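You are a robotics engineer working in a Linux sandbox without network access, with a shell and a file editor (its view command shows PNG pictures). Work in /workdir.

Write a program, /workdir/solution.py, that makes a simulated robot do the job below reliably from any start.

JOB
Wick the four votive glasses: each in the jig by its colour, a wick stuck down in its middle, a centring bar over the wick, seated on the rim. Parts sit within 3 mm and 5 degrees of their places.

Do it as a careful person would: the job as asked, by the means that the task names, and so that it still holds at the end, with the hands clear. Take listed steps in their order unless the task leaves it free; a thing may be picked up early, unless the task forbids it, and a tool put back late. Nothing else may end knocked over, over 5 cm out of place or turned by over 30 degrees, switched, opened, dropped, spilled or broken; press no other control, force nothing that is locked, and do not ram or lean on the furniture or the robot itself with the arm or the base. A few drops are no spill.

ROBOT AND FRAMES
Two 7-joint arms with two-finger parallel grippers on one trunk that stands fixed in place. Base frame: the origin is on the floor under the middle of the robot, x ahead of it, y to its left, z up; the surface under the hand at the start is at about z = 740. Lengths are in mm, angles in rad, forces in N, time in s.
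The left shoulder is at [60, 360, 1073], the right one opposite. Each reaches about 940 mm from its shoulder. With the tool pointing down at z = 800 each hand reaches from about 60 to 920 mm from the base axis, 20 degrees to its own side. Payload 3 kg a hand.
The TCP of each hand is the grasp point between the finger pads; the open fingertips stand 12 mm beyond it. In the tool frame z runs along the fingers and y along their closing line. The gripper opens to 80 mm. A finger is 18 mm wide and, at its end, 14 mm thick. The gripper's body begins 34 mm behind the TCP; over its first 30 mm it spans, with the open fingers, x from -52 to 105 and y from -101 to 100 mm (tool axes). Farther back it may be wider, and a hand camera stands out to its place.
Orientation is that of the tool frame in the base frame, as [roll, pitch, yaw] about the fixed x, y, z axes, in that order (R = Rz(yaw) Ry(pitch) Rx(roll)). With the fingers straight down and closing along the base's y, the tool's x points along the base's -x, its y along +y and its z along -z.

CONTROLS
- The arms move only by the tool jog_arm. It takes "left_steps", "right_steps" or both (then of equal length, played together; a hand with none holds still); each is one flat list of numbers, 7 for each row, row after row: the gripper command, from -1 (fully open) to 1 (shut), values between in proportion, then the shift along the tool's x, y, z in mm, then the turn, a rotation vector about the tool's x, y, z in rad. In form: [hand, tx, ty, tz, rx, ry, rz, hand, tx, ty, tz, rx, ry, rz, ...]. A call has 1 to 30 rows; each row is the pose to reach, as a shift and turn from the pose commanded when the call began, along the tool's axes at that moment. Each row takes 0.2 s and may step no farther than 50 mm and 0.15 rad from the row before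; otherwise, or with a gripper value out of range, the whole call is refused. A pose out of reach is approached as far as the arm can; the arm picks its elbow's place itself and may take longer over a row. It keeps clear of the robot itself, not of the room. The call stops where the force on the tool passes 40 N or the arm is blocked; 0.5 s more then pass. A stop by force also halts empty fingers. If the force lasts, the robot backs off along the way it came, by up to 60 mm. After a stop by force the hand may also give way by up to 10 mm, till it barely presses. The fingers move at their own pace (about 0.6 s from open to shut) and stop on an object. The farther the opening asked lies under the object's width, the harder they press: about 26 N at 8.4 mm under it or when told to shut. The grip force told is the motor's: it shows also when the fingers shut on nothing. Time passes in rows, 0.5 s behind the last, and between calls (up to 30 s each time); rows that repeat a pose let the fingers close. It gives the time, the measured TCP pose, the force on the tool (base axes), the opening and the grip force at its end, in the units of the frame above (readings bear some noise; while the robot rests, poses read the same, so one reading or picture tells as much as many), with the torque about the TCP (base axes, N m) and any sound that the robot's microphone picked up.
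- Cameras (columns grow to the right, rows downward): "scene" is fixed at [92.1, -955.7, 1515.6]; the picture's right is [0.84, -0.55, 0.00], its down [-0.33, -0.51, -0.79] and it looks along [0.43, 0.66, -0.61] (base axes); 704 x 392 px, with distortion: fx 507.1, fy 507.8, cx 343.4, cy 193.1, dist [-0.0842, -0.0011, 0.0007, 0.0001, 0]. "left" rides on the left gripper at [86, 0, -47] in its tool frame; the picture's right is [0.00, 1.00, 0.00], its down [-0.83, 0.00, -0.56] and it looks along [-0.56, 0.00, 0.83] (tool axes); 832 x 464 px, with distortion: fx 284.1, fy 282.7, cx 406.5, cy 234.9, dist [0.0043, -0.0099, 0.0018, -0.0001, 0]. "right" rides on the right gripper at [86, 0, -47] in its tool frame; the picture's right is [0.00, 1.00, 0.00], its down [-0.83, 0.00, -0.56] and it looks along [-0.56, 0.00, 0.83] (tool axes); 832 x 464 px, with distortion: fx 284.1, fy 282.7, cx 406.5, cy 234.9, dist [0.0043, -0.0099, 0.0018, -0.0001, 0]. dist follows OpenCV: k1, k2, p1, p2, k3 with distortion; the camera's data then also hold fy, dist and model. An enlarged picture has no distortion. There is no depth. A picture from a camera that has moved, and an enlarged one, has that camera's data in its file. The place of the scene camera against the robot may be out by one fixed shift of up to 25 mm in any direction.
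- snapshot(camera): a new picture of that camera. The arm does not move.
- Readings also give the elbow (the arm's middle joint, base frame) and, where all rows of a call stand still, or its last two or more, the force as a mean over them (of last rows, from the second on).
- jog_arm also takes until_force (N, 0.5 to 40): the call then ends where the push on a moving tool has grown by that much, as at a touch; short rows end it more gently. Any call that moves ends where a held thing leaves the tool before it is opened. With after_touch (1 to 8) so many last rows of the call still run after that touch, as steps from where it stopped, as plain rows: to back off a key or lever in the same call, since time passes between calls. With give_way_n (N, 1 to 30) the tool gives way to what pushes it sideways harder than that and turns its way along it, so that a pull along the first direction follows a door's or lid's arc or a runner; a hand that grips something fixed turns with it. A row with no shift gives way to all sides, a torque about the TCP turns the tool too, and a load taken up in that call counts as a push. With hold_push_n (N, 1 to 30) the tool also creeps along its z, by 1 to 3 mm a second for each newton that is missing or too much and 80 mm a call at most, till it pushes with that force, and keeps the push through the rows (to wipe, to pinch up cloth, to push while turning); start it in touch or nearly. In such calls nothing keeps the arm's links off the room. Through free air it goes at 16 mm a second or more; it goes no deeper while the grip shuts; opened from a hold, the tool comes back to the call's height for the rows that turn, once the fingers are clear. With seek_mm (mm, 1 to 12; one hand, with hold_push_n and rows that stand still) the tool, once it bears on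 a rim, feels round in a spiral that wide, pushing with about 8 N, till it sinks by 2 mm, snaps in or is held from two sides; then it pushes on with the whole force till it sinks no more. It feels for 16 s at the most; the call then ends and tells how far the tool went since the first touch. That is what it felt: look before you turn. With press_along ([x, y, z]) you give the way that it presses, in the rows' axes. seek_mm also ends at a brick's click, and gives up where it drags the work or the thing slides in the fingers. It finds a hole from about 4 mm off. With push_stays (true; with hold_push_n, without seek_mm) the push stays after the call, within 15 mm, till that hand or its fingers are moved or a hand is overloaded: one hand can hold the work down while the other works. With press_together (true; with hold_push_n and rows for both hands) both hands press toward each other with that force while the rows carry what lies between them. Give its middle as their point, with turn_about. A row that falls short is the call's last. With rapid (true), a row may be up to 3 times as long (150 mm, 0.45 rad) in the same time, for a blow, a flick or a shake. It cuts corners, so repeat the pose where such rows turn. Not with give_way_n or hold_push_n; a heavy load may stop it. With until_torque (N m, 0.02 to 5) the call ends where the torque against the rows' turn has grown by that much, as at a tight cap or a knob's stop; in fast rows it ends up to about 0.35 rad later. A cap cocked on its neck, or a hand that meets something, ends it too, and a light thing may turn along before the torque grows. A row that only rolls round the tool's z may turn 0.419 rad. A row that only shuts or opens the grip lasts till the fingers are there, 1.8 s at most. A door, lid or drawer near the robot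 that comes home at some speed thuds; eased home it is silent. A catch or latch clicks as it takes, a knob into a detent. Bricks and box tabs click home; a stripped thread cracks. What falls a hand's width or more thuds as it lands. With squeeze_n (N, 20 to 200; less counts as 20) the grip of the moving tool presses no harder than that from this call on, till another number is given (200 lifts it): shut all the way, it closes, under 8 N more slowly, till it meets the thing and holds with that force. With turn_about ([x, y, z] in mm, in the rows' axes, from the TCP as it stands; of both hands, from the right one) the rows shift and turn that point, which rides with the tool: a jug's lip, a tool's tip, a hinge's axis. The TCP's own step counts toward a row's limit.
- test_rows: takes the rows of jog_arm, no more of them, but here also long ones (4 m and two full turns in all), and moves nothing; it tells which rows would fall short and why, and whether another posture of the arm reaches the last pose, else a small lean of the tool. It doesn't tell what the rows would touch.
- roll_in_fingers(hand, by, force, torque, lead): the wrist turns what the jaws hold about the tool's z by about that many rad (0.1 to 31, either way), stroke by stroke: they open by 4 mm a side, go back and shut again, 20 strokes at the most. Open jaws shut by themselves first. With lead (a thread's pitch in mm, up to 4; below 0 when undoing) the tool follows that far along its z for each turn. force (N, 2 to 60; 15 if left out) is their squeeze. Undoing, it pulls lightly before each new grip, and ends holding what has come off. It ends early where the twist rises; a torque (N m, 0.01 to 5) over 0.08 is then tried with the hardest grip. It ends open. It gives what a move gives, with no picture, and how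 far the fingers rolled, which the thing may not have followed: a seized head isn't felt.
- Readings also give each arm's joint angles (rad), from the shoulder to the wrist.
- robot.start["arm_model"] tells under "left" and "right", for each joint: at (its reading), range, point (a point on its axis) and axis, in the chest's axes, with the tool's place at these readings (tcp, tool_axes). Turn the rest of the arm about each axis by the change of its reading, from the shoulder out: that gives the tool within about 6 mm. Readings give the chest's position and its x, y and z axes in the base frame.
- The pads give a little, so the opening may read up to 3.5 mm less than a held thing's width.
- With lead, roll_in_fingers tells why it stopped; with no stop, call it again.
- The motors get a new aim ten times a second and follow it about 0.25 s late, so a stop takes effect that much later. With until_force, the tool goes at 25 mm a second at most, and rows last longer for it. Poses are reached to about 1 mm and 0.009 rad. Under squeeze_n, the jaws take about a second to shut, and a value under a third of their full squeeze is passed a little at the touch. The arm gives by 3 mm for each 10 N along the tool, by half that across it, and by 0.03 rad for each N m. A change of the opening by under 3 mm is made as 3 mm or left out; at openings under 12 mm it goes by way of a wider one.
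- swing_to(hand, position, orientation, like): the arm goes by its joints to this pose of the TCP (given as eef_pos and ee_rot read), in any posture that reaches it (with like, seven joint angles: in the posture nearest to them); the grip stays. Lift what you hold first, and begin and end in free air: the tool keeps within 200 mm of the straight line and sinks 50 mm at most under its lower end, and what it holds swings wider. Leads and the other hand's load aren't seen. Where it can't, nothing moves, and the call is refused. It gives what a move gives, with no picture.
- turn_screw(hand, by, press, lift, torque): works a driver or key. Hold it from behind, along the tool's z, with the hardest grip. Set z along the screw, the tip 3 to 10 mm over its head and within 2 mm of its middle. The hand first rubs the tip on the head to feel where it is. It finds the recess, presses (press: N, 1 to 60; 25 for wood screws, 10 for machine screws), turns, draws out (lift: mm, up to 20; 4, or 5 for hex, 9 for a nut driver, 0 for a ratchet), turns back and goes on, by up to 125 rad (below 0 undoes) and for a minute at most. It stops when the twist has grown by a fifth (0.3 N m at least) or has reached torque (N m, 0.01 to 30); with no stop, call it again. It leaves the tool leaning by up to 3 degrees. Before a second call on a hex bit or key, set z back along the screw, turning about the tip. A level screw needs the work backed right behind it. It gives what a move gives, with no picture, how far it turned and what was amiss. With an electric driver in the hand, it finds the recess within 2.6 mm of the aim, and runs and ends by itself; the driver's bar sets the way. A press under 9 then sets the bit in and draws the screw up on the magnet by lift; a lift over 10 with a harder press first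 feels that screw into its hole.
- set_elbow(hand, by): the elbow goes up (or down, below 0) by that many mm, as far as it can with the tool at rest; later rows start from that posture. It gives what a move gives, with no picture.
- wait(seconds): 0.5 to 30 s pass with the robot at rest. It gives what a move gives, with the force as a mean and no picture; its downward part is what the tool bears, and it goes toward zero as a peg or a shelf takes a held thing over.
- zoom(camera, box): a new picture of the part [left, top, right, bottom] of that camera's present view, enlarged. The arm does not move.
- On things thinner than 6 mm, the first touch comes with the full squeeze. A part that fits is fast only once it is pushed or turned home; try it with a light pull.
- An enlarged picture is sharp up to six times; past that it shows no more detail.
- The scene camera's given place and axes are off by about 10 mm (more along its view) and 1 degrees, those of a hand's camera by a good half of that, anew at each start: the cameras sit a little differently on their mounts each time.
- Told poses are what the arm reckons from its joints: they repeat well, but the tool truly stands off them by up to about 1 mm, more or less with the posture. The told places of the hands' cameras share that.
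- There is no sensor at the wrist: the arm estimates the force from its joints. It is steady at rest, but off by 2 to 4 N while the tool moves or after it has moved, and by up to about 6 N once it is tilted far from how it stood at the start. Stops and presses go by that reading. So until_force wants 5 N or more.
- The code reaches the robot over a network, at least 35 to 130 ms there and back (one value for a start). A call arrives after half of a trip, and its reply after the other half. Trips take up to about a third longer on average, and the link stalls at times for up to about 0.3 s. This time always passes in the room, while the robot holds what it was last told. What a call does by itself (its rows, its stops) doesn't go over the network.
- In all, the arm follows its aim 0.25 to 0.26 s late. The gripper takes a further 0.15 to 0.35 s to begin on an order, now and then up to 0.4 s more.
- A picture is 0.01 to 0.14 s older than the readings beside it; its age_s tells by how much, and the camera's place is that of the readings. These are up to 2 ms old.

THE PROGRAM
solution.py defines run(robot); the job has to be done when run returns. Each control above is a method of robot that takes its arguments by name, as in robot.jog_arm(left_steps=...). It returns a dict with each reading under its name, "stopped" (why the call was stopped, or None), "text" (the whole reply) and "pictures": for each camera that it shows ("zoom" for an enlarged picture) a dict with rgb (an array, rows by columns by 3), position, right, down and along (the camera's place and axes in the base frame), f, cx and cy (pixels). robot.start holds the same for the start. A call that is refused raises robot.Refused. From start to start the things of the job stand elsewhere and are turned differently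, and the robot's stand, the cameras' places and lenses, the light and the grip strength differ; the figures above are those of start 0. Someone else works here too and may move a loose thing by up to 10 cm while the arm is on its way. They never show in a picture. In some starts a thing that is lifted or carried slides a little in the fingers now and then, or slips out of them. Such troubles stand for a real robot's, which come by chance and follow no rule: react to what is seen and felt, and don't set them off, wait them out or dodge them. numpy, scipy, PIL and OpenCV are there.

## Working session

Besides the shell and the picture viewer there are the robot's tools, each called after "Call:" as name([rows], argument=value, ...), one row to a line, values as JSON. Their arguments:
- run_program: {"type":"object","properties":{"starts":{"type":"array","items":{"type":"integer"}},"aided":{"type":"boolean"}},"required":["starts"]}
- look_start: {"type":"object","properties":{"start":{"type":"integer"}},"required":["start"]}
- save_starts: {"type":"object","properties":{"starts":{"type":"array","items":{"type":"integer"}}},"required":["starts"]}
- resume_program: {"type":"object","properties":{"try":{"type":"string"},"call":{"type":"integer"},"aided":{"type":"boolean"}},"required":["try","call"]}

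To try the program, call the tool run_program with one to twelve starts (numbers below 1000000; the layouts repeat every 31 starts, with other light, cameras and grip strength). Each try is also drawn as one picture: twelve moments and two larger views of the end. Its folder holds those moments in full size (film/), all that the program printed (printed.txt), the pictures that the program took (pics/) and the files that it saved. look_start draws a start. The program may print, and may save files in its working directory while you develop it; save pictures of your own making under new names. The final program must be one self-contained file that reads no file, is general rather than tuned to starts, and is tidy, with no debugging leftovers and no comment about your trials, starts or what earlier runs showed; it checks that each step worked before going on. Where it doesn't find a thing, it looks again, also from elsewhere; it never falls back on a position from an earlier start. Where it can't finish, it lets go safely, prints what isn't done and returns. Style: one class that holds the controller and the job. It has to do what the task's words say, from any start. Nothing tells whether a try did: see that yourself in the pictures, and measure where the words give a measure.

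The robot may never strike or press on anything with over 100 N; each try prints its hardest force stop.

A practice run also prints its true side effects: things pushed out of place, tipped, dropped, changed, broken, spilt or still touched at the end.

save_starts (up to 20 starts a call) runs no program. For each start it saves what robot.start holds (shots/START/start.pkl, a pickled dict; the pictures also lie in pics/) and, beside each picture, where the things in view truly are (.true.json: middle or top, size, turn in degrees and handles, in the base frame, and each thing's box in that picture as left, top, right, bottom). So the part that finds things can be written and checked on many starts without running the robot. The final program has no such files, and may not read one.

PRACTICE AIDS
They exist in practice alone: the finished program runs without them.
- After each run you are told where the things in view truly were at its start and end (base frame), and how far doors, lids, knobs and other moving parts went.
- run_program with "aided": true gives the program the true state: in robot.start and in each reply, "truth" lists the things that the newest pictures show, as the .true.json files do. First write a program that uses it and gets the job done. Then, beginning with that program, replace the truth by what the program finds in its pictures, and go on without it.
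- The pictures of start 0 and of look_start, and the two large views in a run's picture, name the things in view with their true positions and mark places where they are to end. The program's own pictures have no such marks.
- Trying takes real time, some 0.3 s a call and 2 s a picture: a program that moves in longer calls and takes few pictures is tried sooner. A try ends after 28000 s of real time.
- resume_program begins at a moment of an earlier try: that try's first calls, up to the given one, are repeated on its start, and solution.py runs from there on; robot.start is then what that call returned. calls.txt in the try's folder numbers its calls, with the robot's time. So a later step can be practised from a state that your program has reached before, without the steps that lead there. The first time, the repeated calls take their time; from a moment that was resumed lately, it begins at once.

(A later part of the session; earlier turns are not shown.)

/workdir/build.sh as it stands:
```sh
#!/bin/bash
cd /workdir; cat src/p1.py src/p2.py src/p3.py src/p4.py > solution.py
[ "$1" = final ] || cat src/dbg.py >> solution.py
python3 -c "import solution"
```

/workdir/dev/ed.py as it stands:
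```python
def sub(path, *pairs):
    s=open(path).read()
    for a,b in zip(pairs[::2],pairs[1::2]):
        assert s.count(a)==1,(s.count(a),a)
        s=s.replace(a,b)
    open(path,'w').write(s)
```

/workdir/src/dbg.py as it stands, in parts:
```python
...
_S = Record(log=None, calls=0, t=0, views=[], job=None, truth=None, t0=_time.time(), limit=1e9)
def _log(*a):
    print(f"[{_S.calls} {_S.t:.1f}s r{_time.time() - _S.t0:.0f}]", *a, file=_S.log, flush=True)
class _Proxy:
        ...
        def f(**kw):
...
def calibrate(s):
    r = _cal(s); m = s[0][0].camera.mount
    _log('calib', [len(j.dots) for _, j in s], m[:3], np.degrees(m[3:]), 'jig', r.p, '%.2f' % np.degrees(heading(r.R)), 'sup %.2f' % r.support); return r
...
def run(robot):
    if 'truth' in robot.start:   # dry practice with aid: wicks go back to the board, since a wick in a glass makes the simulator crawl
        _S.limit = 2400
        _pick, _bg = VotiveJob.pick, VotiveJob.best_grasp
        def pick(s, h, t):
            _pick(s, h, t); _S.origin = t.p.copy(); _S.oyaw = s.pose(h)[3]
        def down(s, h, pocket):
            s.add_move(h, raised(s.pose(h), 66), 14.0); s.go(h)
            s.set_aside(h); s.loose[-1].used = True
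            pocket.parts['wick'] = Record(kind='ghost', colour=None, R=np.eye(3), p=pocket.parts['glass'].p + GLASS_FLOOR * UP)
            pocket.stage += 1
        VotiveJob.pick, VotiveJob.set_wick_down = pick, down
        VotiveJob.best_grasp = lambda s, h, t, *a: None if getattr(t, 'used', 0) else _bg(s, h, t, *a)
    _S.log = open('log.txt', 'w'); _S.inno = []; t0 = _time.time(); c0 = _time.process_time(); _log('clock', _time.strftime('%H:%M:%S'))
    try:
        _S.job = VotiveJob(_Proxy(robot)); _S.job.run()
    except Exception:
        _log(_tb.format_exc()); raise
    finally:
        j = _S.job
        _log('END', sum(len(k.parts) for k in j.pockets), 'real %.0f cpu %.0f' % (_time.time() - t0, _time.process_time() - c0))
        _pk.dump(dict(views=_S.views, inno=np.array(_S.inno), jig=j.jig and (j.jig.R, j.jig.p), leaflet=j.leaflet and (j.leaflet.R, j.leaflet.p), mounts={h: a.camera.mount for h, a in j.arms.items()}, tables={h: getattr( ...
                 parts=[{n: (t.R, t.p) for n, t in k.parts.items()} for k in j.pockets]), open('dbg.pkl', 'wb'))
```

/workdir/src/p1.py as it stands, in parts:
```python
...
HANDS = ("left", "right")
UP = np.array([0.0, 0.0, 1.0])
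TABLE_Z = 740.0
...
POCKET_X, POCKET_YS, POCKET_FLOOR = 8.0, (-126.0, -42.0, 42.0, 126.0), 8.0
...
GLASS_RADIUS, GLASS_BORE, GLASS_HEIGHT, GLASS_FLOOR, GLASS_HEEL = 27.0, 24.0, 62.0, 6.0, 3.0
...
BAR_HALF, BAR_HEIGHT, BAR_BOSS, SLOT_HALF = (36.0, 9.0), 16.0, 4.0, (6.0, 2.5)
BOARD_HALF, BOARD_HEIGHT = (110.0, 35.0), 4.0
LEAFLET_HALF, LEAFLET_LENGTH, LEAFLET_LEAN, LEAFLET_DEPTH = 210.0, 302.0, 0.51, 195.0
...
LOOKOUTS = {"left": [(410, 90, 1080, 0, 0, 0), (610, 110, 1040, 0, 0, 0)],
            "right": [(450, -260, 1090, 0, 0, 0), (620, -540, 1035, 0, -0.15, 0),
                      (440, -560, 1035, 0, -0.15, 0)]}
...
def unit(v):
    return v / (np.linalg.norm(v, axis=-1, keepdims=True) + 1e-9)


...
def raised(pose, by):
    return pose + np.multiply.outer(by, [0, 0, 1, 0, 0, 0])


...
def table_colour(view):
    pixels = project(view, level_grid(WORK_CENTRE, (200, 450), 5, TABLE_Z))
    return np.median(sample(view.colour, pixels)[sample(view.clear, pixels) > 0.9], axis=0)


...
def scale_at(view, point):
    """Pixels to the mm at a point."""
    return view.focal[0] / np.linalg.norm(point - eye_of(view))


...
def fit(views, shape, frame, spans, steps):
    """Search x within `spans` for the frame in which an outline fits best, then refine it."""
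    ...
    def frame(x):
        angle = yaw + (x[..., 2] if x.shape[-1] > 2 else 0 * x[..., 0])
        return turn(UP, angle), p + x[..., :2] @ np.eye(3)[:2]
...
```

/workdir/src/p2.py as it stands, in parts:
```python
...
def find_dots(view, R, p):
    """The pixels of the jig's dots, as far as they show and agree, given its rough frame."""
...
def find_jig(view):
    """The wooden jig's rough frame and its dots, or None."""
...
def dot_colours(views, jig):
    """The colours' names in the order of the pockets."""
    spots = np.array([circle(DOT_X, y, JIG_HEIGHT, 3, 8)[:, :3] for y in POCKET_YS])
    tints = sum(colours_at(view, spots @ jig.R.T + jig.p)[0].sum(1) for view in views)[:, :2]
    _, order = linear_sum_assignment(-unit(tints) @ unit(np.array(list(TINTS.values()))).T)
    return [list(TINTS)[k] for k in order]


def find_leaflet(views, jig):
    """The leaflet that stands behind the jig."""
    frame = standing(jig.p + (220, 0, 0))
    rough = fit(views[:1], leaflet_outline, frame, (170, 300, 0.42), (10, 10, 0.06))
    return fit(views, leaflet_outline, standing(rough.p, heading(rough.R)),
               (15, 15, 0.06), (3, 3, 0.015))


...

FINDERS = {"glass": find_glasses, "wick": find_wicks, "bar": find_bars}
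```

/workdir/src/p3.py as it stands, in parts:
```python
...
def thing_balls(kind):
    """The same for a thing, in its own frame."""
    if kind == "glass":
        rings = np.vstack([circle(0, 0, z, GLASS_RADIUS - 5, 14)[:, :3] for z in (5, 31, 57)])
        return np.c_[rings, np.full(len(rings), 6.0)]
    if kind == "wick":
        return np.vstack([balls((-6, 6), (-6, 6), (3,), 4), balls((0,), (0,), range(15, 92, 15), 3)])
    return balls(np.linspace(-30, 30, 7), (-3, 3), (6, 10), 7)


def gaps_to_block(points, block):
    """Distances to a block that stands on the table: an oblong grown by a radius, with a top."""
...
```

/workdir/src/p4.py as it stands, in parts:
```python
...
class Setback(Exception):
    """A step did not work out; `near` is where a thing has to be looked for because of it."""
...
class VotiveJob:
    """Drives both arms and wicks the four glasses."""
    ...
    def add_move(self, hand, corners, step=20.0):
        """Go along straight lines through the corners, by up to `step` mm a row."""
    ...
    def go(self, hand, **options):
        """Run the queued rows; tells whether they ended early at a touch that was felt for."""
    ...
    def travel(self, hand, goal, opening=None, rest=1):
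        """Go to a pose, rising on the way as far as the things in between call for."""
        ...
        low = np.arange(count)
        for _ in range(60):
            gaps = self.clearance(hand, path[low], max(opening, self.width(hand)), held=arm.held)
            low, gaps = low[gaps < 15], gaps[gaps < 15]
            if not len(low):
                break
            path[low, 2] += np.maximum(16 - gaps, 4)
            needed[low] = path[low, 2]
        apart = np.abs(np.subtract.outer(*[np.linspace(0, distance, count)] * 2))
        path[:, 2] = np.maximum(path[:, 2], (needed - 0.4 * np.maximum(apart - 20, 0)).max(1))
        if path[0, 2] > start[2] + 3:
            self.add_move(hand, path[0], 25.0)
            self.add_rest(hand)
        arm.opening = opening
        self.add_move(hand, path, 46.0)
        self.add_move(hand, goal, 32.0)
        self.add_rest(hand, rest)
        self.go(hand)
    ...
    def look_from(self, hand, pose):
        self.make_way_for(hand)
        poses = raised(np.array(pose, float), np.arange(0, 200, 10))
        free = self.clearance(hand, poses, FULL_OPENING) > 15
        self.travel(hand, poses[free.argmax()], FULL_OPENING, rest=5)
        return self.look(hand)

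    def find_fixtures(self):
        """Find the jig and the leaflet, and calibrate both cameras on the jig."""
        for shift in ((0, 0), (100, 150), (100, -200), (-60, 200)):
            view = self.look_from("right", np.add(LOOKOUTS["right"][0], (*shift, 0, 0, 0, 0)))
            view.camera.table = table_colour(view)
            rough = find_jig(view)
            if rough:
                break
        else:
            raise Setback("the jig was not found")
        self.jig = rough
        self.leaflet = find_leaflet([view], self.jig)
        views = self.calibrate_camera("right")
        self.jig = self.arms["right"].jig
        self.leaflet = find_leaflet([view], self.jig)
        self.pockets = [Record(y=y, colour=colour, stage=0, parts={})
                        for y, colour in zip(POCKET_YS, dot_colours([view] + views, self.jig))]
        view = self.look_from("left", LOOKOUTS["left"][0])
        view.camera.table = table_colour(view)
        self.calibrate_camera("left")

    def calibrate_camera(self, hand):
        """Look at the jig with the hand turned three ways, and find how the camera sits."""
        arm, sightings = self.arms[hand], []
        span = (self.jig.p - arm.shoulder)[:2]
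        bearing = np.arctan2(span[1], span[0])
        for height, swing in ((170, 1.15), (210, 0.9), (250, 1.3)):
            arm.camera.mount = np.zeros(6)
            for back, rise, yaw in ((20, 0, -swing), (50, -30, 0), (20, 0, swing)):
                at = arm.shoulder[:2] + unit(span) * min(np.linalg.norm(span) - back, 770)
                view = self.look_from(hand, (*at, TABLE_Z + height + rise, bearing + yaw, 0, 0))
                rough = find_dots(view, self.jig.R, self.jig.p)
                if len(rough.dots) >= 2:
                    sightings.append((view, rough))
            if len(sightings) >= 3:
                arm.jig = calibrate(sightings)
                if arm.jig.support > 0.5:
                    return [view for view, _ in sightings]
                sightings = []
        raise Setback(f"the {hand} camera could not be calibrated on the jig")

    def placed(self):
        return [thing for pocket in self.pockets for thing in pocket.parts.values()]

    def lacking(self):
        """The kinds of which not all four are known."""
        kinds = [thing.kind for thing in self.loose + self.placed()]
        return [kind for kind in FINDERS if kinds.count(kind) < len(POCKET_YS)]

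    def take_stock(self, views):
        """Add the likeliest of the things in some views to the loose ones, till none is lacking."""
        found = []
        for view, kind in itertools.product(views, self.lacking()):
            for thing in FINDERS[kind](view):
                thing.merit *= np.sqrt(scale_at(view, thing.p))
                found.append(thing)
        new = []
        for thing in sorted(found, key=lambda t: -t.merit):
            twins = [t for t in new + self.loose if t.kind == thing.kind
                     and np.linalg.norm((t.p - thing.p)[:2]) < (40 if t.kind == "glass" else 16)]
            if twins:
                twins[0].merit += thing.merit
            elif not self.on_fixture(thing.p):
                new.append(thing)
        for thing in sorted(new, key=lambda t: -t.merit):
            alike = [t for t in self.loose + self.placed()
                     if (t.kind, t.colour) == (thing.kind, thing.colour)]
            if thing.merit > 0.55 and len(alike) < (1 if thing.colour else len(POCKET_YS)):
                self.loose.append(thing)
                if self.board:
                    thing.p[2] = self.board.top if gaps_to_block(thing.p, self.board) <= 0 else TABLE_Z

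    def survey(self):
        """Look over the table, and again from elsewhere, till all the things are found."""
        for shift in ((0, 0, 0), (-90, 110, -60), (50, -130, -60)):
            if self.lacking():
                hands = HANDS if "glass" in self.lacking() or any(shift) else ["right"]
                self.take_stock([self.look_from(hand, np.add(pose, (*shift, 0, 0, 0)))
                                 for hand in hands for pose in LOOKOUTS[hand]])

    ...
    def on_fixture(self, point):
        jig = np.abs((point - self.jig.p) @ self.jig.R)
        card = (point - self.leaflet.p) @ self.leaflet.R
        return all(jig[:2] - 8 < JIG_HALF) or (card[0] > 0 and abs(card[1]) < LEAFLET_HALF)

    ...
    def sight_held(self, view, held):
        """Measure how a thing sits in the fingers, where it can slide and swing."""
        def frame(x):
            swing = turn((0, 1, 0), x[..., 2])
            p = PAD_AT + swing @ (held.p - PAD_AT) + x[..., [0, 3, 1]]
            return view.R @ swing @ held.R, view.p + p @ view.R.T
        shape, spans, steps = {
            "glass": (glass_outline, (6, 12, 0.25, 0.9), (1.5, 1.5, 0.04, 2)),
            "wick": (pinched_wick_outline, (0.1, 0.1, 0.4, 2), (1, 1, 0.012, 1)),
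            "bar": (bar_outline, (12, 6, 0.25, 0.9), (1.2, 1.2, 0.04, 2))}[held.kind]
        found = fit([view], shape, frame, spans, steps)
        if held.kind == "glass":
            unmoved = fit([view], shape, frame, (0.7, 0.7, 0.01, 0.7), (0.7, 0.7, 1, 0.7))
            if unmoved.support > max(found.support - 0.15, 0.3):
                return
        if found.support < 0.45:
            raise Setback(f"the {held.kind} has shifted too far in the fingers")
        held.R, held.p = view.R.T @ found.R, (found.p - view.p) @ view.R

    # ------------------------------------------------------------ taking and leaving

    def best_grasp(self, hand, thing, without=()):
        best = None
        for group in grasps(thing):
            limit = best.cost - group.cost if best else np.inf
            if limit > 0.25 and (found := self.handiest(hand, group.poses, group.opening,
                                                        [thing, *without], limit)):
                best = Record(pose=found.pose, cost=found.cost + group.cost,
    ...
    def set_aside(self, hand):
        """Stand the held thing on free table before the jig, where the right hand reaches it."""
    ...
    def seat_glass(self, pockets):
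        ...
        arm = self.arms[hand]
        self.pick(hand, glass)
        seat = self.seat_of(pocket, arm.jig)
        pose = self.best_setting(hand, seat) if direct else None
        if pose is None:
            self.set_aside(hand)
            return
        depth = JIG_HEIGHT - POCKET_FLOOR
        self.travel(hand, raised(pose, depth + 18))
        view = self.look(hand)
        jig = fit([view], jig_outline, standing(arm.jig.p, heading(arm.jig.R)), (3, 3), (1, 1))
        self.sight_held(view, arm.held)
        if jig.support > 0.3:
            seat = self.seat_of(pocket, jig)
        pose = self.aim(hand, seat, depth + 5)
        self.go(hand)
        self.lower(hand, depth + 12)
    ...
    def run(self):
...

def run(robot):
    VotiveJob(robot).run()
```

```bash
cd /workdir && cat > /tmp/e.py <<'E'
exec(open('/workdir/dev/ed.py').read())
sub('src/p1.py','BOARD_HALF, BOARD_HEIGHT = (110.0, 35.0), 4.0','BOARD_HALF, BOARD_HEIGHT, WICK_PITCH = (110.0, 35.0), 4.0, 54.0')
sub('src/p2.py','rough = fit(views[:1], leaflet_outline','rough = fit(views, leaflet_outline')
sub('src/p3.py','for z in (5, 31, 57)])','for z in (-5, 26, 57)])',
 '"""The same for a thing, in its own frame."""','"""The same for a thing, in its own frame; a glass is given room to slide down."""')
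s=open('src/p4.py').read()
a=s.index('    def find_fixtures(self):'); b=s.index('    def placed(self):')
s=s[:a]+'''    def find_fixtures(self):
        """Find the jig and the leaflet, and calibrate both cameras on the jig."""
        for shift in ((0, 0), (100, 100), (100, -200), (-60, 150)):
            views = [self.look_from(hand, np.add(LOOKOUTS[hand][0], (*shift, 0, 0, 0, 0)))
                     for hand in HANDS]
            for view in views:
                view.camera.table = table_colour(view)
            self.jig = find_jig(views[1]) or find_jig(views[0])
            if self.jig:
                break
        else:
            raise Setback("the jig was not found")
        self.leaflet = find_leaflet(views, self.jig)
        close = self.calibrate_camera("right", views[1])
        self.jig = self.arms["right"].jig
        self.pockets = [Record(y=y, colour=colour, stage=0, parts={})
                        for y, colour in zip(POCKET_YS, dot_colours(close, self.jig))]
        self.calibrate_camera("left", views[0])
        self.leaflet = find_leaflet(views, self.jig)

    def calibrate_camera(self, hand, overview):
        """Find how a camera sits, from a far view of the jig and three with the hand turned."""
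        arm = self.arms[hand]
        span = (self.jig.p - arm.shoulder)[:2]
        bearing = np.arctan2(span[1], span[0])
        for height, swing in ((170, 1.15), (210, 0.9), (250, 1.3)):
            arm.camera.mount, views = np.zeros(6), [overview]
            for back, rise, yaw in ((20, 0, -swing), (50, -30, 0), (20, 0, swing)):
                at = arm.shoulder[:2] + unit(span) * min(np.linalg.norm(span) - back, 770)
                pose = (*at, TABLE_Z + height + rise, bearing + yaw, 0, 0)
                views.append(self.look_from(hand, pose))
            sightings = [(view, rough) for view in views
                         if len((rough := find_dots(view, self.jig.R, self.jig.p)).dots) >= 2]
            if len(sightings) >= 3:
                arm.jig = calibrate(sightings)
                if arm.jig.support > 0.5 and np.abs(arm.camera.mount[3:]).max() < 0.06:
                    return views
        raise Setback(f"the {hand} camera could not be calibrated on the jig")

'''+s[b:]
a=s.index('    def take_stock(self, views):'); b=s.index('    def survey(self):')
s=s[:a]+'''    def take_stock(self, views):
        """Add the likeliest of the things in some views to the loose ones, till none is lacking."""
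        for kind in self.lacking():
            for thing in things_in(views, kind):
                known = [t for t in self.loose + self.placed() if t.kind == kind]
                wanted = 1 if thing.colour else len(POCKET_YS)
                if ([t.colour for t in known].count(thing.colour) < wanted
                        and not any(coincide(t, thing) for t in known)
                        and not self.on_fixture(thing.p)):
                    self.loose.append(thing)
                    if self.board:
                        thing.p[2] = TABLE_Z + BOARD_HEIGHT * (gaps_to_block(thing.p, self.board) <= 0)

'''+s[b:]
a=s.index('        shape, spans, steps = {'); b=s.index('    # ------------------------------------------------------------ taking')
s=s[:a]+'''        shape, steps, guesses = {
            "glass": (glass_outline, (1.5, 1.5, 0.04, 2),
                      [(0.7, 0.7, 0.01, 0.7), (12, 26, 0.01, 0.9), (12, 26, 0.3, 0.9)]),
            "wick": (pinched_wick_outline, (1, 2, 0.012, 1), [(0.1, 0.1, 0.4, 2), (0.1, 24, 0.4, 2)]),
            "bar": (bar_outline, (1.2, 1.2, 0.04, 2), [(12, 6, 0.25, 0.9), (30, 12, 0.6, 0.9)]),
        }[held.kind]

        # A freer fit is believed only if it is clearly the better one.
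        fits = [fit([view], shape, frame, spans, steps) for spans in guesses]
        found = fits[np.argmax([f.support - 0.13 * k for k, f in enumerate(fits)])]
        if found.support < 0.4:
            raise Setback(f"the {held.kind} has shifted too far in the fingers")
        held.R, held.p = view.R.T @ found.R, (found.p - view.p) @ view.R

'''+s[b:]
s=s.replace("self.travel(hand, raised(pose, depth + 18))","self.travel(hand, raised(pose, depth + 27))")
open('src/p4.py','w').write(s)
sub('src/p2.py','''FINDERS = {"glass": find_glasses, "wick": find_wicks, "bar": find_bars}
''','''FINDERS = {"glass": find_glasses, "wick": find_wicks, "bar": find_bars}


def apart(one, other):
    return np.linalg.norm((one.p - other.p)[:2])


def coincide(one, other):
    return apart(one, other) < (40 if one.kind == "glass" else 16)


def things_in(views, kind):
    """The things of a kind that some views show, those that most views bear out first."""
    sightings = [(thing.merit * np.sqrt(scale_at(view, thing.p)), index, thing)
                 for index, view in enumerate(views) for thing in FINDERS[kind](view)]
    things = []
    for merit, index, thing in sorted(sightings, key=lambda sighting: -sighting[0]):
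        same = next((t for t in things if coincide(t, thing)), None)
        if same is None:
            things.append(same := Record(**vars(thing), votes={}))
        same.votes.setdefault(index, merit)
    for thing in things:
        in_row = [t for t in things if kind == "wick" and abs(apart(t, thing) - WICK_PITCH) < 4]
        thing.merit = (sum(thing.votes.values())
                       + 0.4 * max((sum(t.votes.values()) for t in in_row), default=0))
    return sorted((t for t in things if t.merit > 0.55), key=lambda t: -t.merit)
''')
sub('src/p4.py','''        apart = np.abs(np.subtract.outer(*[np.linspace(0, distance, count)] * 2))
        path[:, 2] = np.maximum(path[:, 2], (needed - 0.4 * np.maximum(apart - 20, 0)).max(1))''',
'''        away = np.abs(np.subtract.outer(*[np.linspace(0, distance, count)] * 2))
        path[:, 2] = np.maximum(path[:, 2], (needed - 0.4 * np.maximum(away - 20, 0)).max(1))''')
s=open('src/dbg.py').read()
a=s.index("    if 'truth' in robot.start:"); b=s.index("    _S.log = open")
s=s[:a]+'''    if 'truth' in robot.start: _practice(robot)
'''+s[b:]
s=s.replace("def run(robot):",open('/tmp/pr.py').read()+"def run(robot):")
open('src/dbg.py','w').write(s)
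E
cat > /tmp/pr.py <<'E'
_MODE = 'semi'
def _practice(robot):
    # practice with aid: wicks go back to the table, since a wick in a glass makes the simulator crawl
    _S.limit = 4000; _S.variant = int(robot.start['left_eef_pos'][0] * 10) % 4; _S.once = set()
    _bg, _down, _lay, _aim = VotiveJob.best_grasp, VotiveJob.set_wick_down, VotiveJob.lay_bar, VotiveJob.aim
    def first(k):
        if k in _S.once: return False
        _S.once.add(k); return True
    def dry(s, h, pocket):
        s.add_move(h, raised(s.pose(h), 66), 14.0); s.go(h)
        s.set_aside(h); s.loose[-1].used = True
        pocket.parts['wick'] = Record(kind='ghost', colour=None, R=np.eye(3), p=pocket.parts['glass'].p + GLASS_FLOOR * UP)
        pocket.stage += 1
    VotiveJob.best_grasp = lambda s, h, t, *a: None if getattr(t, 'used', 0) else _bg(s, h, t, *a)
    if _MODE == 'dry':
        VotiveJob.set_wick_down = dry
    if _MODE == 'semi':   # one real wick and its bar only
        def down(s, h, pocket):
            if _S.variant == 0 and first('w'):
                _log('OFFSET wick'); s.add_move(h, s.pose(h) + (5, 3, 0, 0, 0, 0)); s.go(h)
            _down(s, h, pocket)
            if pocket.stage == 2:
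                for k in s.pockets: k.stage = 2 if k is pocket else 3
        def aim(s, h, spot, *a):
            if _S.variant == 1 and s.arms[h].held.kind == 'bar' and first('b'):
                _log('OFFSET bar'); spot = spot + (3.2, 0, 0)
            return _aim(s, h, spot, *a)
        VotiveJob.set_wick_down, VotiveJob.aim, VotiveJob.inspect = down, aim, lambda s: None
E
python3 /tmp/e.py && ./build.sh && grep -n "VotiveJob.set_wick\|def _practice" solution.py
```

```text
1508:def _practice(robot):
1511:    _bg, _down, _lay, _aim = VotiveJob.best_grasp, VotiveJob.set_wick_down, VotiveJob.lay_bar, VotiveJob.aim
1522:        VotiveJob.set_wick_down = dry
1534:        VotiveJob.set_wick_down, VotiveJob.aim, VotiveJob.inspect = down, aim, lambda s: None
```

```bash
cd /workdir && cat > /tmp/e.py <<'E'
exec(open('/workdir/dev/ed.py').read())
sub('src/p4.py','''        if found.support < 0.4:
            raise Setback(f"the {held.kind} has shifted too far in the fingers")
''','''        if held.kind == "glass" and found is fits[0] and found.support > 0.3:
            return
        if found.support < 0.45:
            raise Setback(f"the {held.kind} has shifted too far in the fingers")
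''')
E
python3 /tmp/e.py && ./build.sh
```

```text
(no output)
```

Call:
run_program(starts=[405,407,412,413,414,415,416,417,418,419,420,421], aided=true)

```text
start 405: the program ran to its end; ended at 189 s after 128 calls; force stops 0; side effects: none; picture: runs/021_start405/film.png
truly, at the start (base frame, mm): green votive glass middle [775.0, 129.0, 771.0], turned -122.0 degrees; votive wick middle [501.0, -450.0, 790.0], turned -119.0 degrees; centring bar middle [445.0, -645.0, 748.0], turned -92.0 degrees; pink votive glass middle [508.0, -106.0, 771.0], turned 47.0 degrees; votive wick middle [548.0, -476.0, 790.0], turned -119.0 degrees; centring bar middle [628.0, -637.0, 748.0], turned -12.0 degrees; blue votive glass middle [524.0, 2.0, 771.0], turned 166.0 degrees; votive wick middle [596.0, -503.0, 790.0], turned -119.0 degrees; centring bar middle [707.0, -647.0, 748.0], turned -92.0 degrees; yellow votive glass middle [756.0, -54.0, 771.0], turned 69.0 degrees; votive wick middle [643.0, -529.0, 790.0], turned -119.0 degrees; centring bar middle [790.0, -563.0, 748.0], turned -166.0 degrees; release board middle [571.0, -489.0, 742.0], turned -119.0 degrees; leaflet middle [932.0, -297.0, 873.0], turned -83.0 degrees
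truly, at the end (base frame, mm): green votive glass middle [621.0, -128.0, 779.0], turned -141.0 degrees; votive wick middle [621.0, -127.0, 800.0], turned -88.0 degrees; centring bar middle [620.0, -128.0, 814.0], turned 0.0 degrees; pink votive glass middle [620.0, -210.0, 779.0], turned 27.0 degrees; votive wick middle [548.0, -476.0, 790.0], turned -119.0 degrees; centring bar middle [628.0, -637.0, 748.0], turned -12.0 degrees; blue votive glass middle [621.0, -295.0, 779.0], turned 137.0 degrees; votive wick middle [596.0, -503.0, 790.0], turned -119.0 degrees; centring bar middle [707.0, -647.0, 748.0], turned -92.0 degrees; yellow votive glass middle [620.0, -379.0, 779.0], turned 59.0 degrees; votive wick middle [643.0, -529.0, 790.0], turned -119.0 degrees; centring bar middle [790.0, -563.0, 748.0], turned -166.0 degrees; leaflet middle [932.0, -297.0, 873.0], turned -83.0 degrees; release board middle [571.0, -489.0, 742.0], turned -119.0 degrees
All four glasses are wicked.

start 407: the program ran to its end; ended at 361 s after 239 calls; force stops 0; side effects: none; picture: runs/021_start407/film.png
truly, at the start (base frame, mm): green votive glass middle [705.0, 182.0, 771.0], turned 27.0 degrees; votive wick middle [754.0, -333.0, 790.0], turned -98.0 degrees; centring bar middle [511.0, -403.0, 748.0], turned 114.0 degrees; pink votive glass middle [545.0, 61.0, 771.0], turned -148.0 degrees; votive wick middle [808.0, -340.0, 790.0], turned -98.0 degrees; centring bar middle [603.0, -446.0, 748.0], turned -83.0 degrees; blue votive glass middle [457.0, 200.0, 771.0], turned 112.0 degrees; votive wick middle [861.0, -348.0, 790.0], turned -98.0 degrees; centring bar middle [645.0, -410.0, 748.0], turned -86.0 degrees; yellow votive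 glass middle [826.0, -7.0, 771.0], turned -165.0 degrees; votive wick middle [914.0, -355.0, 790.0], turned -98.0 degrees; centring bar middle [792.0, -459.0, 748.0], turned -108.0 degrees; release board middle [833.0, -344.0, 742.0], turned -98.0 degrees
truly, at the end (base frame, mm): green votive glass middle [671.0, -27.0, 779.0], turned 6.0 degrees; votive wick middle [664.0, -17.0, 800.0], turned -68.0 degrees; centring bar middle [511.0, -403.0, 748.0], turned 114.0 degrees; pink votive glass middle [671.0, -111.0, 779.0], turned -158.0 degrees; votive wick middle [676.0, -34.0, 801.0], turned -73.0 degrees; centring bar middle [603.0, -446.0, 748.0], turned -83.0 degrees; blue votive glass middle [671.0, -195.0, 779.0], turned 72.0 degrees; votive wick middle [533.0, -34.0, 786.0], turned -66.0 degrees; centring bar middle [645.0, -410.0, 748.0], turned -86.0 degrees; yellow votive glass middle [671.0, -279.0, 779.0], turned -106.0 degrees; votive wick middle [914.0, -356.0, 790.0], turned -98.0 degrees; centring bar middle [792.0, -459.0, 748.0], turned -108.0 degrees; leaflet middle [972.0, -16.0, 873.0], turned -90.0 degrees; release board middle [833.0, -344.0, 742.0], turned -98.0 degrees
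Trying again: a glass is no longer where it was seen.
Trying again: the right arm did not get there (it fell short).
Trying again: the right arm did not get there (it fell short).
Trying again: the right arm did not get there (it fell short).
Giving up: the right arm did not get there (it fell short).
Not done at the yellow pocket: wick stuck down, bar on the rim.
Not done at the blue pocket: wick stuck down, bar on the rim.
Not done at the pink pocket: wick stuck down, bar on the rim.
Not done at the green pocket: wick stuck down, bar on the rim.

start 412: the program ran to its end; ended at 266 s after 165 calls; force stops 0; side effects: none; picture: runs/021_start412/film.png
truly, at the start (base frame, mm): green votive glass middle [791.0, 180.0, 771.0], turned 42.0 degrees; votive wick middle [683.0, -428.0, 790.0], turned -84.0 degrees; centring bar middle [585.0, -496.0, 748.0], turned -8.0 degrees; pink votive glass middle [524.0, 149.0, 771.0], turned -156.0 degrees; votive wick middle [737.0, -423.0, 790.0], turned -84.0 degrees; centring bar middle [609.0, -572.0, 748.0], turned -172.0 degrees; blue votive glass middle [688.0, 240.0, 771.0], turned -63.0 degrees; votive wick middle [790.0, -418.0, 790.0], turned -84.0 degrees; centring bar middle [706.0, -518.0, 748.0], turned -100.0 degrees; yellow votive glass middle [659.0, 128.0, 771.0], turned -29.0 degrees; votive wick middle [844.0, -413.0, 790.0], turned -84.0 degrees; centring bar middle [886.0, -509.0, 748.0], turned -174.0 degrees; leaflet middle [994.0, -120.0, 873.0], turned -93.0 degrees; release board middle [762.0, -421.0, 742.0], turned -84.0 degrees
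truly, at the end (base frame, mm): green votive glass middle [671.0, -27.0, 779.0], turned 23.0 degrees; votive wick middle [671.0, -27.0, 800.0], turned -45.0 degrees; centring bar middle [585.0, -496.0, 748.0], turned -8.0 degrees; pink votive glass middle [671.0, -112.0, 779.0], turned -176.0 degrees; votive wick middle [737.0, -423.0, 790.0], turned -85.0 degrees; centring bar middle [609.0, -572.0, 748.0], turned -172.0 degrees; blue votive glass middle [671.0, -195.0, 779.0], turned -114.0 degrees; votive wick middle [790.0, -418.0, 790.0], turned -85.0 degrees; centring bar middle [706.0, -518.0, 748.0], turned -100.0 degrees; yellow votive glass middle [671.0, -279.0, 779.0], turned -69.0 degrees; votive wick middle [844.0, -413.0, 790.0], turned -85.0 degrees; centring bar middle [671.0, -27.0, 814.0], turned 0.0 degrees; leaflet middle [994.0, -120.0, 873.0], turned -93.0 degrees; release board middle [762.0, -421.0, 742.0], turned -85.0 degrees
All four glasses are wicked.

start 413: the program ran to its end; ended at 230 s after 146 calls; force stops 0; side effects: none; picture: runs/021_start413/film.png
truly, at the start (base frame, mm): green votive glass middle [686.0, 162.0, 771.0], turned 96.0 degrees; votive wick middle [635.0, -412.0, 790.0], turned -76.0 degrees; centring bar middle [470.0, -509.0, 748.0], turned -53.0 degrees; pink votive glass middle [470.0, 113.0, 771.0], turned -157.0 degrees; votive wick middle [687.0, -399.0, 790.0], turned -76.0 degrees; centring bar middle [535.0, -383.0, 748.0], turned -68.0 degrees; blue votive glass middle [491.0, 229.0, 771.0], turned -89.0 degrees; votive wick middle [740.0, -386.0, 790.0], turned -76.0 degrees; centring bar middle [752.0, -558.0, 748.0], turned -105.0 degrees; yellow votive glass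 middle [723.0, -32.0, 771.0], turned -103.0 degrees; votive wick middle [792.0, -373.0, 790.0], turned -76.0 degrees; centring bar middle [824.0, -520.0, 748.0], turned -5.0 degrees; release board middle [713.0, -392.0, 742.0], turned -76.0 degrees; leaflet middle [958.0, -260.0, 873.0], turned -91.0 degrees
truly, at the end (base frame, mm): green votive glass middle [621.0, -27.0, 779.0], turned 86.0 degrees; votive wick middle [620.0, -29.0, 800.0], turned -35.0 degrees; centring bar middle [470.0, -509.0, 748.0], turned -53.0 degrees; pink votive glass middle [620.0, -111.0, 779.0], turned -168.0 degrees; votive wick middle [687.0, -398.0, 790.0], turned -76.0 degrees; centring bar middle [535.0, -383.0, 748.0], turned -68.0 degrees; blue votive glass middle [621.0, -195.0, 779.0], turned -140.0 degrees; votive wick middle [740.0, -385.0, 790.0], turned -76.0 degrees; centring bar middle [752.0, -558.0, 748.0], turned -105.0 degrees; yellow votive glass middle [621.0, -279.0, 779.0], turned -113.0 degrees; votive wick middle [792.0, -372.0, 790.0], turned -76.0 degrees; centring bar middle [620.0, -28.0, 814.0], turned 0.0 degrees; release board middle [712.0, -392.0, 742.0], turned -76.0 degrees; leaflet middle [958.0, -260.0, 873.0], turned -91.0 degrees
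Trying again: a glass is no longer where it was seen.
All four glasses are wicked.

start 414: the program ran to its end; ended at 266 s after 164 calls; force stops 0; side effects: none; picture: runs/021_start414/film.png
truly, at the start (base frame, mm): green votive glass middle [674.0, 237.0, 771.0], turned 72.0 degrees; votive wick middle [668.0, -440.0, 790.0], turned -93.0 degrees; centring bar middle [521.0, -486.0, 748.0], turned -73.0 degrees; pink votive glass middle [451.0, 4.0, 771.0], turned 90.0 degrees; votive wick middle [722.0, -443.0, 790.0], turned -93.0 degrees; centring bar middle [647.0, -572.0, 748.0], turned -60.0 degrees; blue votive glass middle [516.0, 251.0, 771.0], turned 46.0 degrees; votive wick middle [776.0, -446.0, 790.0], turned -93.0 degrees; centring bar middle [580.0, -592.0, 748.0], turned -95.0 degrees; yellow votive glass middle [635.0, 151.0, 771.0], turned 108.0 degrees; votive wick middle [830.0, -449.0, 790.0], turned -93.0 degrees; centring bar middle [717.0, -575.0, 748.0], turned 92.0 degrees; leaflet middle [861.0, -124.0, 873.0], turned -89.0 degrees; release board middle [748.0, -445.0, 742.0], turned -93.0 degrees
truly, at the end (base frame, mm): green votive glass middle [621.0, -27.0, 779.0], turned 51.0 degrees; votive wick middle [621.0, -27.0, 800.0], turned -59.0 degrees; centring bar middle [620.0, -26.0, 814.0], turned 0.0 degrees; pink votive glass middle [621.0, -111.0, 779.0], turned 89.0 degrees; votive wick middle [722.0, -443.0, 790.0], turned -93.0 degrees; centring bar middle [647.0, -572.0, 748.0], turned -60.0 degrees; blue votive glass middle [621.0, -195.0, 779.0], turned -14.0 degrees; votive wick middle [776.0, -446.0, 790.0], turned -93.0 degrees; centring bar middle [580.0, -592.0, 748.0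], turned -95.0 degrees; yellow votive glass middle [621.0, -279.0, 779.0], turned 58.0 degrees; votive wick middle [830.0, -449.0, 790.0], turned -93.0 degrees; centring bar middle [717.0, -575.0, 748.0], turned 92.0 degrees; leaflet middle [861.0, -124.0, 873.0], turned -89.0 degrees
All four glasses are wicked.

start 415: the program ran to its end; ended at 392 s after 245 calls; force stops 0; side effects: none; picture: runs/021_start415/film.png
truly, at the start (base frame, mm): green votive glass middle [631.0, 218.0, 771.0], turned -119.0 degrees; votive wick middle [586.0, -340.0, 790.0], turned -101.0 degrees; centring bar middle [611.0, -553.0, 748.0], turned -77.0 degrees; pink votive glass middle [444.0, 213.0, 771.0], turned -38.0 degrees; votive wick middle [639.0, -350.0, 790.0], turned -101.0 degrees; centring bar middle [674.0, -486.0, 748.0], turned 47.0 degrees; blue votive glass middle [789.0, 311.0, 771.0], turned 165.0 degrees; votive wick middle [692.0, -360.0, 790.0], turned -101.0 degrees; centring bar middle [746.0, -517.0, 748.0], turned -116.0 degrees; yellow votive glass middle [805.0, 105.0, 771.0], turned 65.0 degrees; votive wick middle [745.0, -370.0, 790.0], turned -101.0 degrees; centring bar middle [898.0, -533.0, 748.0], turned -167.0 degrees; release board middle [665.0, -355.0, 742.0], turned -101.0 degrees
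truly, at the end (base frame, mm): green votive glass middle [671.0, 23.0, 779.0], turned -138.0 degrees; votive wick middle [670.0, 23.0, 800.0], turned -69.0 degrees; centring bar middle [611.0, -553.0, 748.0], turned -77.0 degrees; pink votive glass middle [671.0, -61.0, 779.0], turned -47.0 degrees; votive wick middle [663.0, 4.0, 801.0], turned -66.0 degrees; centring bar middle [674.0, -486.0, 748.0], turned 47.0 degrees; blue votive glass middle [671.0, -145.0, 779.0], turned 115.0 degrees; votive wick middle [692.0, -360.0, 790.0], turned -101.0 degrees; centring bar middle [746.0, -517.0, 748.0], turned -116.0 degrees; yellow votive glass middle [671.0, -229.0, 779.0], turned 24.0 degrees; votive wick middle [745.0, -370.0, 790.0], turned -101.0 degrees; centring bar middle [670.0, 22.0, 814.0], turned -1.0 degrees; leaflet middle [956.0, -193.0, 873.0], turned -89.0 degrees; release board middle [665.0, -355.0, 742.0], turned -101.0 degrees
Trying again: the right arm did not get there (it fell short).
Trying again: a wick is no longer where it was seen.
All four glasses are wicked.

start 416: the program ran to its end; ended at 245 s after 150 calls; force stops 0; side effects: none; picture: runs/021_start416/film.png
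truly, at the start (base frame, mm): green votive glass middle [763.0, 91.0, 771.0], turned -121.0 degrees; votive wick middle [535.0, -445.0, 790.0], turned -97.0 degrees; centring bar middle [524.0, -680.0, 748.0], turned 31.0 degrees; pink votive glass middle [503.0, 1.0, 771.0], turned 105.0 degrees; votive wick middle [588.0, -452.0, 790.0], turned -97.0 degrees; centring bar middle [602.0, -578.0, 748.0], turned -119.0 degrees; blue votive glass middle [665.0, 103.0, 771.0], turned -144.0 degrees; votive wick middle [642.0, -459.0, 790.0], turned -97.0 degrees; centring bar middle [787.0, -505.0, 748.0], turned -122.0 degrees; yellow votive glass middle [727.0, -14.0, 771.0], turned -113.0 degrees; votive wick middle [696.0, -466.0, 790.0], turned -97.0 degrees; centring bar middle [725.0, -664.0, 748.0], turned 12.0 degrees; release board middle [614.0, -455.0, 742.0], turned -97.0 degrees
truly, at the end (base frame, mm): green votive glass middle [620.0, -77.0, 779.0], turned -142.0 degrees; votive wick middle [621.0, -78.0, 800.0], turned -69.0 degrees; centring bar middle [620.0, -77.0, 814.0], turned 0.0 degrees; pink votive glass middle [620.0, -161.0, 779.0], turned 97.0 degrees; votive wick middle [588.0, -452.0, 790.0], turned -97.0 degrees; centring bar middle [602.0, -578.0, 748.0], turned -119.0 degrees; blue votive glass middle [620.0, -246.0, 779.0], turned -170.0 degrees; votive wick middle [642.0, -458.0, 790.0], turned -97.0 degrees; centring bar middle [787.0, -505.0, 748.0], turned -122.0 degrees; yellow votive glass middle [621.0, -330.0, 779.0], turned -133.0 degrees; votive wick middle [696.0, -465.0, 790.0], turned -97.0 degrees; centring bar middle [725.0, -664.0, 748.0], turned 12.0 degrees; leaflet middle [932.0, -190.0, 873.0], turned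 -83.0 degrees; release board middle [614.0, -455.0, 742.0], turned -97.0 degrees
Trying again: a glass is no longer where it was seen.
Trying again: a glass slipped out of the fingers.
All four glasses are wicked.

start 417: the program ran to its end; ended at 226 s after 143 calls; force stops 0; side effects: none; picture: runs/021_start417/film.png
truly, at the start (base frame, mm): green votive glass middle [853.0, 109.0, 771.0], turned -113.0 degrees; votive wick middle [565.0, -423.0, 790.0], turned -108.0 degrees; centring bar middle [591.0, -587.0, 748.0], turned -167.0 degrees; pink votive glass middle [585.0, 54.0, 771.0], turned 86.0 degrees; votive wick middle [616.0, -439.0, 790.0], turned -108.0 degrees; centring bar middle [690.0, -625.0, 748.0], turned -75.0 degrees; blue votive glass middle [670.0, 166.0, 771.0], turned -63.0 degrees; votive wick middle [668.0, -456.0, 790.0], turned -108.0 degrees; centring bar middle [841.0, -457.0, 748.0], turned -74.0 degrees; yellow votive glass middle [746.0, 19.0, 771.0], turned -180.0 degrees; votive wick middle [719.0, -472.0, 790.0], turned -108.0 degrees; centring bar middle [846.0, -613.0, 748.0], turned -97.0 degrees; leaflet middle [903.0, -177.0, 873.0], turned -86.0 degrees; release board middle [641.0, -447.0, 742.0], turned -108.0 degrees
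truly, at the end (base frame, mm): green votive glass middle [670.0, -77.0, 779.0], turned -123.0 degrees; votive wick middle [671.0, -77.0, 800.0], turned -77.0 degrees; centring bar middle [671.0, -77.0, 814.0], turned -180.0 degrees; pink votive glass middle [670.0, -161.0, 779.0], turned 66.0 degrees; votive wick middle [616.0, -438.0, 790.0], turned -108.0 degrees; centring bar middle [690.0, -625.0, 748.0], turned -75.0 degrees; blue votive glass middle [671.0, -245.0, 779.0], turned -104.0 degrees; votive wick middle [667.0, -455.0, 790.0], turned -108.0 degrees; centring bar middle [841.0, -457.0, 748.0], turned -74.0 degrees; yellow votive glass middle [671.0, -329.0, 779.0], turned 161.0 degrees; votive wick middle [719.0, -472.0, 790.0], turned -108.0 degrees; centring bar middle [846.0, -613.0, 748.0], turned -97.0 degrees; leaflet middle [903.0, -177.0, 873.0], turned -86.0 degrees; release board middle [641.0, -446.0, 742.0], turned -108.0 degrees
All four glasses are wicked.

start 418: the program ran to its end; ended at 248 s after 164 calls; force stops 0; side effects: none; picture: runs/021_start418/film.png
truly, at the start (base frame, mm): green votive glass middle [652.0, 52.0, 771.0], turned 89.0 degrees; votive wick middle [619.0, -496.0, 790.0], turned -95.0 degrees; centring bar middle [489.0, -574.0, 748.0], turned -135.0 degrees; pink votive glass middle [481.0, -13.0, 771.0], turned -174.0 degrees; votive wick middle [673.0, -502.0, 790.0], turned -95.0 degrees; centring bar middle [646.0, -611.0, 748.0], turned -64.0 degrees; blue votive glass middle [539.0, 125.0, 771.0], turned 112.0 degrees; votive wick middle [727.0, -507.0, 790.0], turned -95.0 degrees; centring bar middle [765.0, -666.0, 748.0], turned -109.0 degrees; yellow votive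 glass middle [720.0, -155.0, 771.0], turned 87.0 degrees; votive wick middle [780.0, -512.0, 790.0], turned -95.0 degrees; centring bar middle [894.0, -575.0, 748.0], turned -91.0 degrees; release board middle [699.0, -504.0, 742.0], turned -95.0 degrees; leaflet middle [890.0, -222.0, 873.0], turned -94.0 degrees
truly, at the end (base frame, mm): green votive glass middle [620.0, -127.0, 779.0], turned 79.0 degrees; votive wick middle [619.0, -126.0, 800.0], turned -61.0 degrees; centring bar middle [489.0, -574.0, 748.0], turned -135.0 degrees; pink votive glass middle [620.0, -211.0, 779.0], turned 155.0 degrees; votive wick middle [673.0, -502.0, 790.0], turned -95.0 degrees; centring bar middle [646.0, -611.0, 748.0], turned -64.0 degrees; blue votive glass middle [620.0, -295.0, 779.0], turned 63.0 degrees; votive wick middle [727.0, -507.0, 790.0], turned -95.0 degrees; centring bar middle [765.0, -666.0, 748.0], turned -109.0 degrees; yellow votive glass middle [619.0, -379.0, 779.0], turned 77.0 degrees; votive wick middle [780.0, -512.0, 790.0], turned -95.0 degrees; centring bar middle [620.0, -126.0, 814.0], turned 0.0 degrees; leaflet middle [890.0, -222.0, 873.0], turned -94.0 degrees; release board middle [699.0, -504.0, 742.0], turned -95.0 degrees
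All four glasses are wicked.

start 419: the program ran to its end; ended at 194 s after 119 calls; force stops 0; side effects: none; picture: runs/021_start419/film.png
truly, at the start (base frame, mm): green votive glass middle [689.0, 45.0, 771.0], turned -127.0 degrees; votive wick middle [653.0, -448.0, 790.0], turned -91.0 degrees; centring bar middle [548.0, -625.0, 748.0], turned 53.0 degrees; pink votive glass middle [487.0, -99.0, 771.0], turned 77.0 degrees; votive wick middle [707.0, -449.0, 790.0], turned -91.0 degrees; centring bar middle [626.0, -619.0, 748.0], turned -107.0 degrees; blue votive glass middle [529.0, 111.0, 771.0], turned -58.0 degrees; votive wick middle [761.0, -450.0, 790.0], turned -91.0 degrees; centring bar middle [712.0, -633.0, 748.0], turned -87.0 degrees; yellow votive glass middle [783.0, -113.0, 771.0], turned 57.0 degrees; votive wick middle [815.0, -452.0, 790.0], turned -91.0 degrees; centring bar middle [798.0, -599.0, 748.0], turned 124.0 degrees; release board middle [733.0, -450.0, 742.0], turned -91.0 degrees; leaflet middle [960.0, -138.0, 873.0], turned -89.0 degrees
truly, at the end (base frame, mm): green votive glass middle [621.0, -77.0, 779.0], turned -137.0 degrees; votive wick middle [621.0, -77.0, 800.0], turned -66.0 degrees; centring bar middle [621.0, -77.0, 814.0], turned 0.0 degrees; pink votive glass middle [621.0, -161.0, 779.0], turned 67.0 degrees; votive wick middle [707.0, -449.0, 790.0], turned -91.0 degrees; centring bar middle [626.0, -619.0, 748.0], turned -107.0 degrees; blue votive glass middle [621.0, -245.0, 779.0], turned -88.0 degrees; votive wick middle [761.0, -450.0, 790.0], turned -91.0 degrees; centring bar middle [712.0, -633.0, 748.0], turned -87.0 degrees; yellow votive glass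 middle [621.0, -329.0, 779.0], turned 47.0 degrees; votive wick middle [815.0, -452.0, 790.0], turned -91.0 degrees; centring bar middle [798.0, -599.0, 748.0], turned 124.0 degrees; leaflet middle [960.0, -138.0, 873.0], turned -89.0 degrees; release board middle [733.0, -450.0, 742.0], turned -91.0 degrees
All four glasses are wicked.

start 420: the program ran to its end; ended at 252 s after 163 calls; force stops 0; side effects: none; picture: runs/021_start420/film.png
truly, at the start (base frame, mm): green votive glass middle [818.0, 175.0, 771.0], turned 45.0 degrees; votive wick middle [612.0, -411.0, 790.0], turned -93.0 degrees; centring bar middle [473.0, -453.0, 748.0], turned -30.0 degrees; pink votive glass middle [528.0, -18.0, 771.0], turned 157.0 degrees; votive wick middle [666.0, -414.0, 790.0], turned -93.0 degrees; centring bar middle [635.0, -584.0, 748.0], turned -65.0 degrees; blue votive glass middle [518.0, 133.0, 771.0], turned -158.0 degrees; votive wick middle [720.0, -417.0, 790.0], turned -93.0 degrees; centring bar middle [657.0, -506.0, 748.0], turned -25.0 degrees; yellow votive glass middle [829.0, 17.0, 771.0], turned 18.0 degrees; votive wick middle [774.0, -420.0, 790.0], turned -93.0 degrees; centring bar middle [757.0, -624.0, 748.0], turned -13.0 degrees; release board middle [692.0, -415.0, 742.0], turned -93.0 degrees; leaflet middle [980.0, -255.0, 873.0], turned -85.0 degrees
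truly, at the end (base frame, mm): green votive glass middle [671.0, -27.0, 779.0], turned 25.0 degrees; votive wick middle [670.0, -27.0, 800.0], turned -59.0 degrees; centring bar middle [473.0, -453.0, 748.0], turned -30.0 degrees; pink votive glass middle [671.0, -111.0, 779.0], turned 157.0 degrees; votive wick middle [666.0, -414.0, 790.0], turned -93.0 degrees; centring bar middle [635.0, -584.0, 748.0], turned -65.0 degrees; blue votive glass middle [671.0, -195.0, 779.0], turned 152.0 degrees; votive wick middle [720.0, -417.0, 790.0], turned -93.0 degrees; centring bar middle [657.0, -506.0, 748.0], turned -25.0 degrees; yellow votive glass middle [671.0, -279.0, 779.0], turned 48.0 degrees; votive wick middle [774.0, -419.0, 790.0], turned -93.0 degrees; centring bar middle [671.0, -26.0, 814.0], turned 1.0 degrees; leaflet middle [980.0, -255.0, 873.0], turned -85.0 degrees; release board middle [692.0, -415.0, 742.0], turned -93.0 degrees
Trying again: the glass has shifted too far in the fingers.
All four glasses are wicked.

start 421: the program ran to its end; ended at 298 s after 188 calls; force stops 0; side effects: none; picture: runs/021_start421/film.png
truly, at the start (base frame, mm): green votive glass middle [768.0, 107.0, 771.0], turned 43.0 degrees; votive wick middle [723.0, -437.0, 790.0], turned -105.0 degrees; centring bar middle [561.0, -638.0, 748.0], turned -4.0 degrees; pink votive glass middle [470.0, 59.0, 771.0], turned 171.0 degrees; votive wick middle [775.0, -451.0, 790.0], turned -105.0 degrees; centring bar middle [589.0, -561.0, 748.0], turned -109.0 degrees; blue votive glass middle [645.0, 199.0, 771.0], turned 170.0 degrees; votive wick middle [827.0, -466.0, 790.0], turned -105.0 degrees; centring bar middle [621.0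, -458.0, 748.0], turned -81.0 degrees; yellow votive glass middle [788.0, -41.0, 771.0], turned 95.0 degrees; votive wick middle [879.0, -480.0, 790.0], turned -105.0 degrees; centring bar middle [821.0, -702.0, 748.0], turned -28.0 degrees; release board middle [800.0, -458.0, 742.0], turned -105.0 degrees
truly, at the end (base frame, mm): green votive glass middle [671.0, -77.0, 779.0], turned 32.0 degrees; votive wick middle [672.0, -78.0, 800.0], turned -75.0 degrees; centring bar middle [671.0, -76.0, 814.0], turned 0.0 degrees; pink votive glass middle [671.0, -161.0, 779.0], turned 152.0 degrees; votive wick middle [775.0, -451.0, 790.0], turned -105.0 degrees; centring bar middle [589.0, -561.0, 748.0], turned -109.0 degrees; blue votive glass middle [670.0, -246.0, 779.0], turned 121.0 degrees; votive wick middle [827.0, -466.0, 790.0], turned -105.0 degrees; centring bar middle [621.0, -458.0, 748.0], turned -81.0 degrees; yellow votive glass middle [671.0, -329.0, 779.0], turned 85.0 degrees; votive wick middle [879.0, -480.0, 790.0], turned -105.0 degrees; centring bar middle [513.0, -503.0, 748.0], turned 180.0 degrees; leaflet middle [964.0, -126.0, 873.0], turned -89.0 degrees; release board middle [800.0, -458.0, 742.0], turned -105.0 degrees
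All four glasses are wicked.
```

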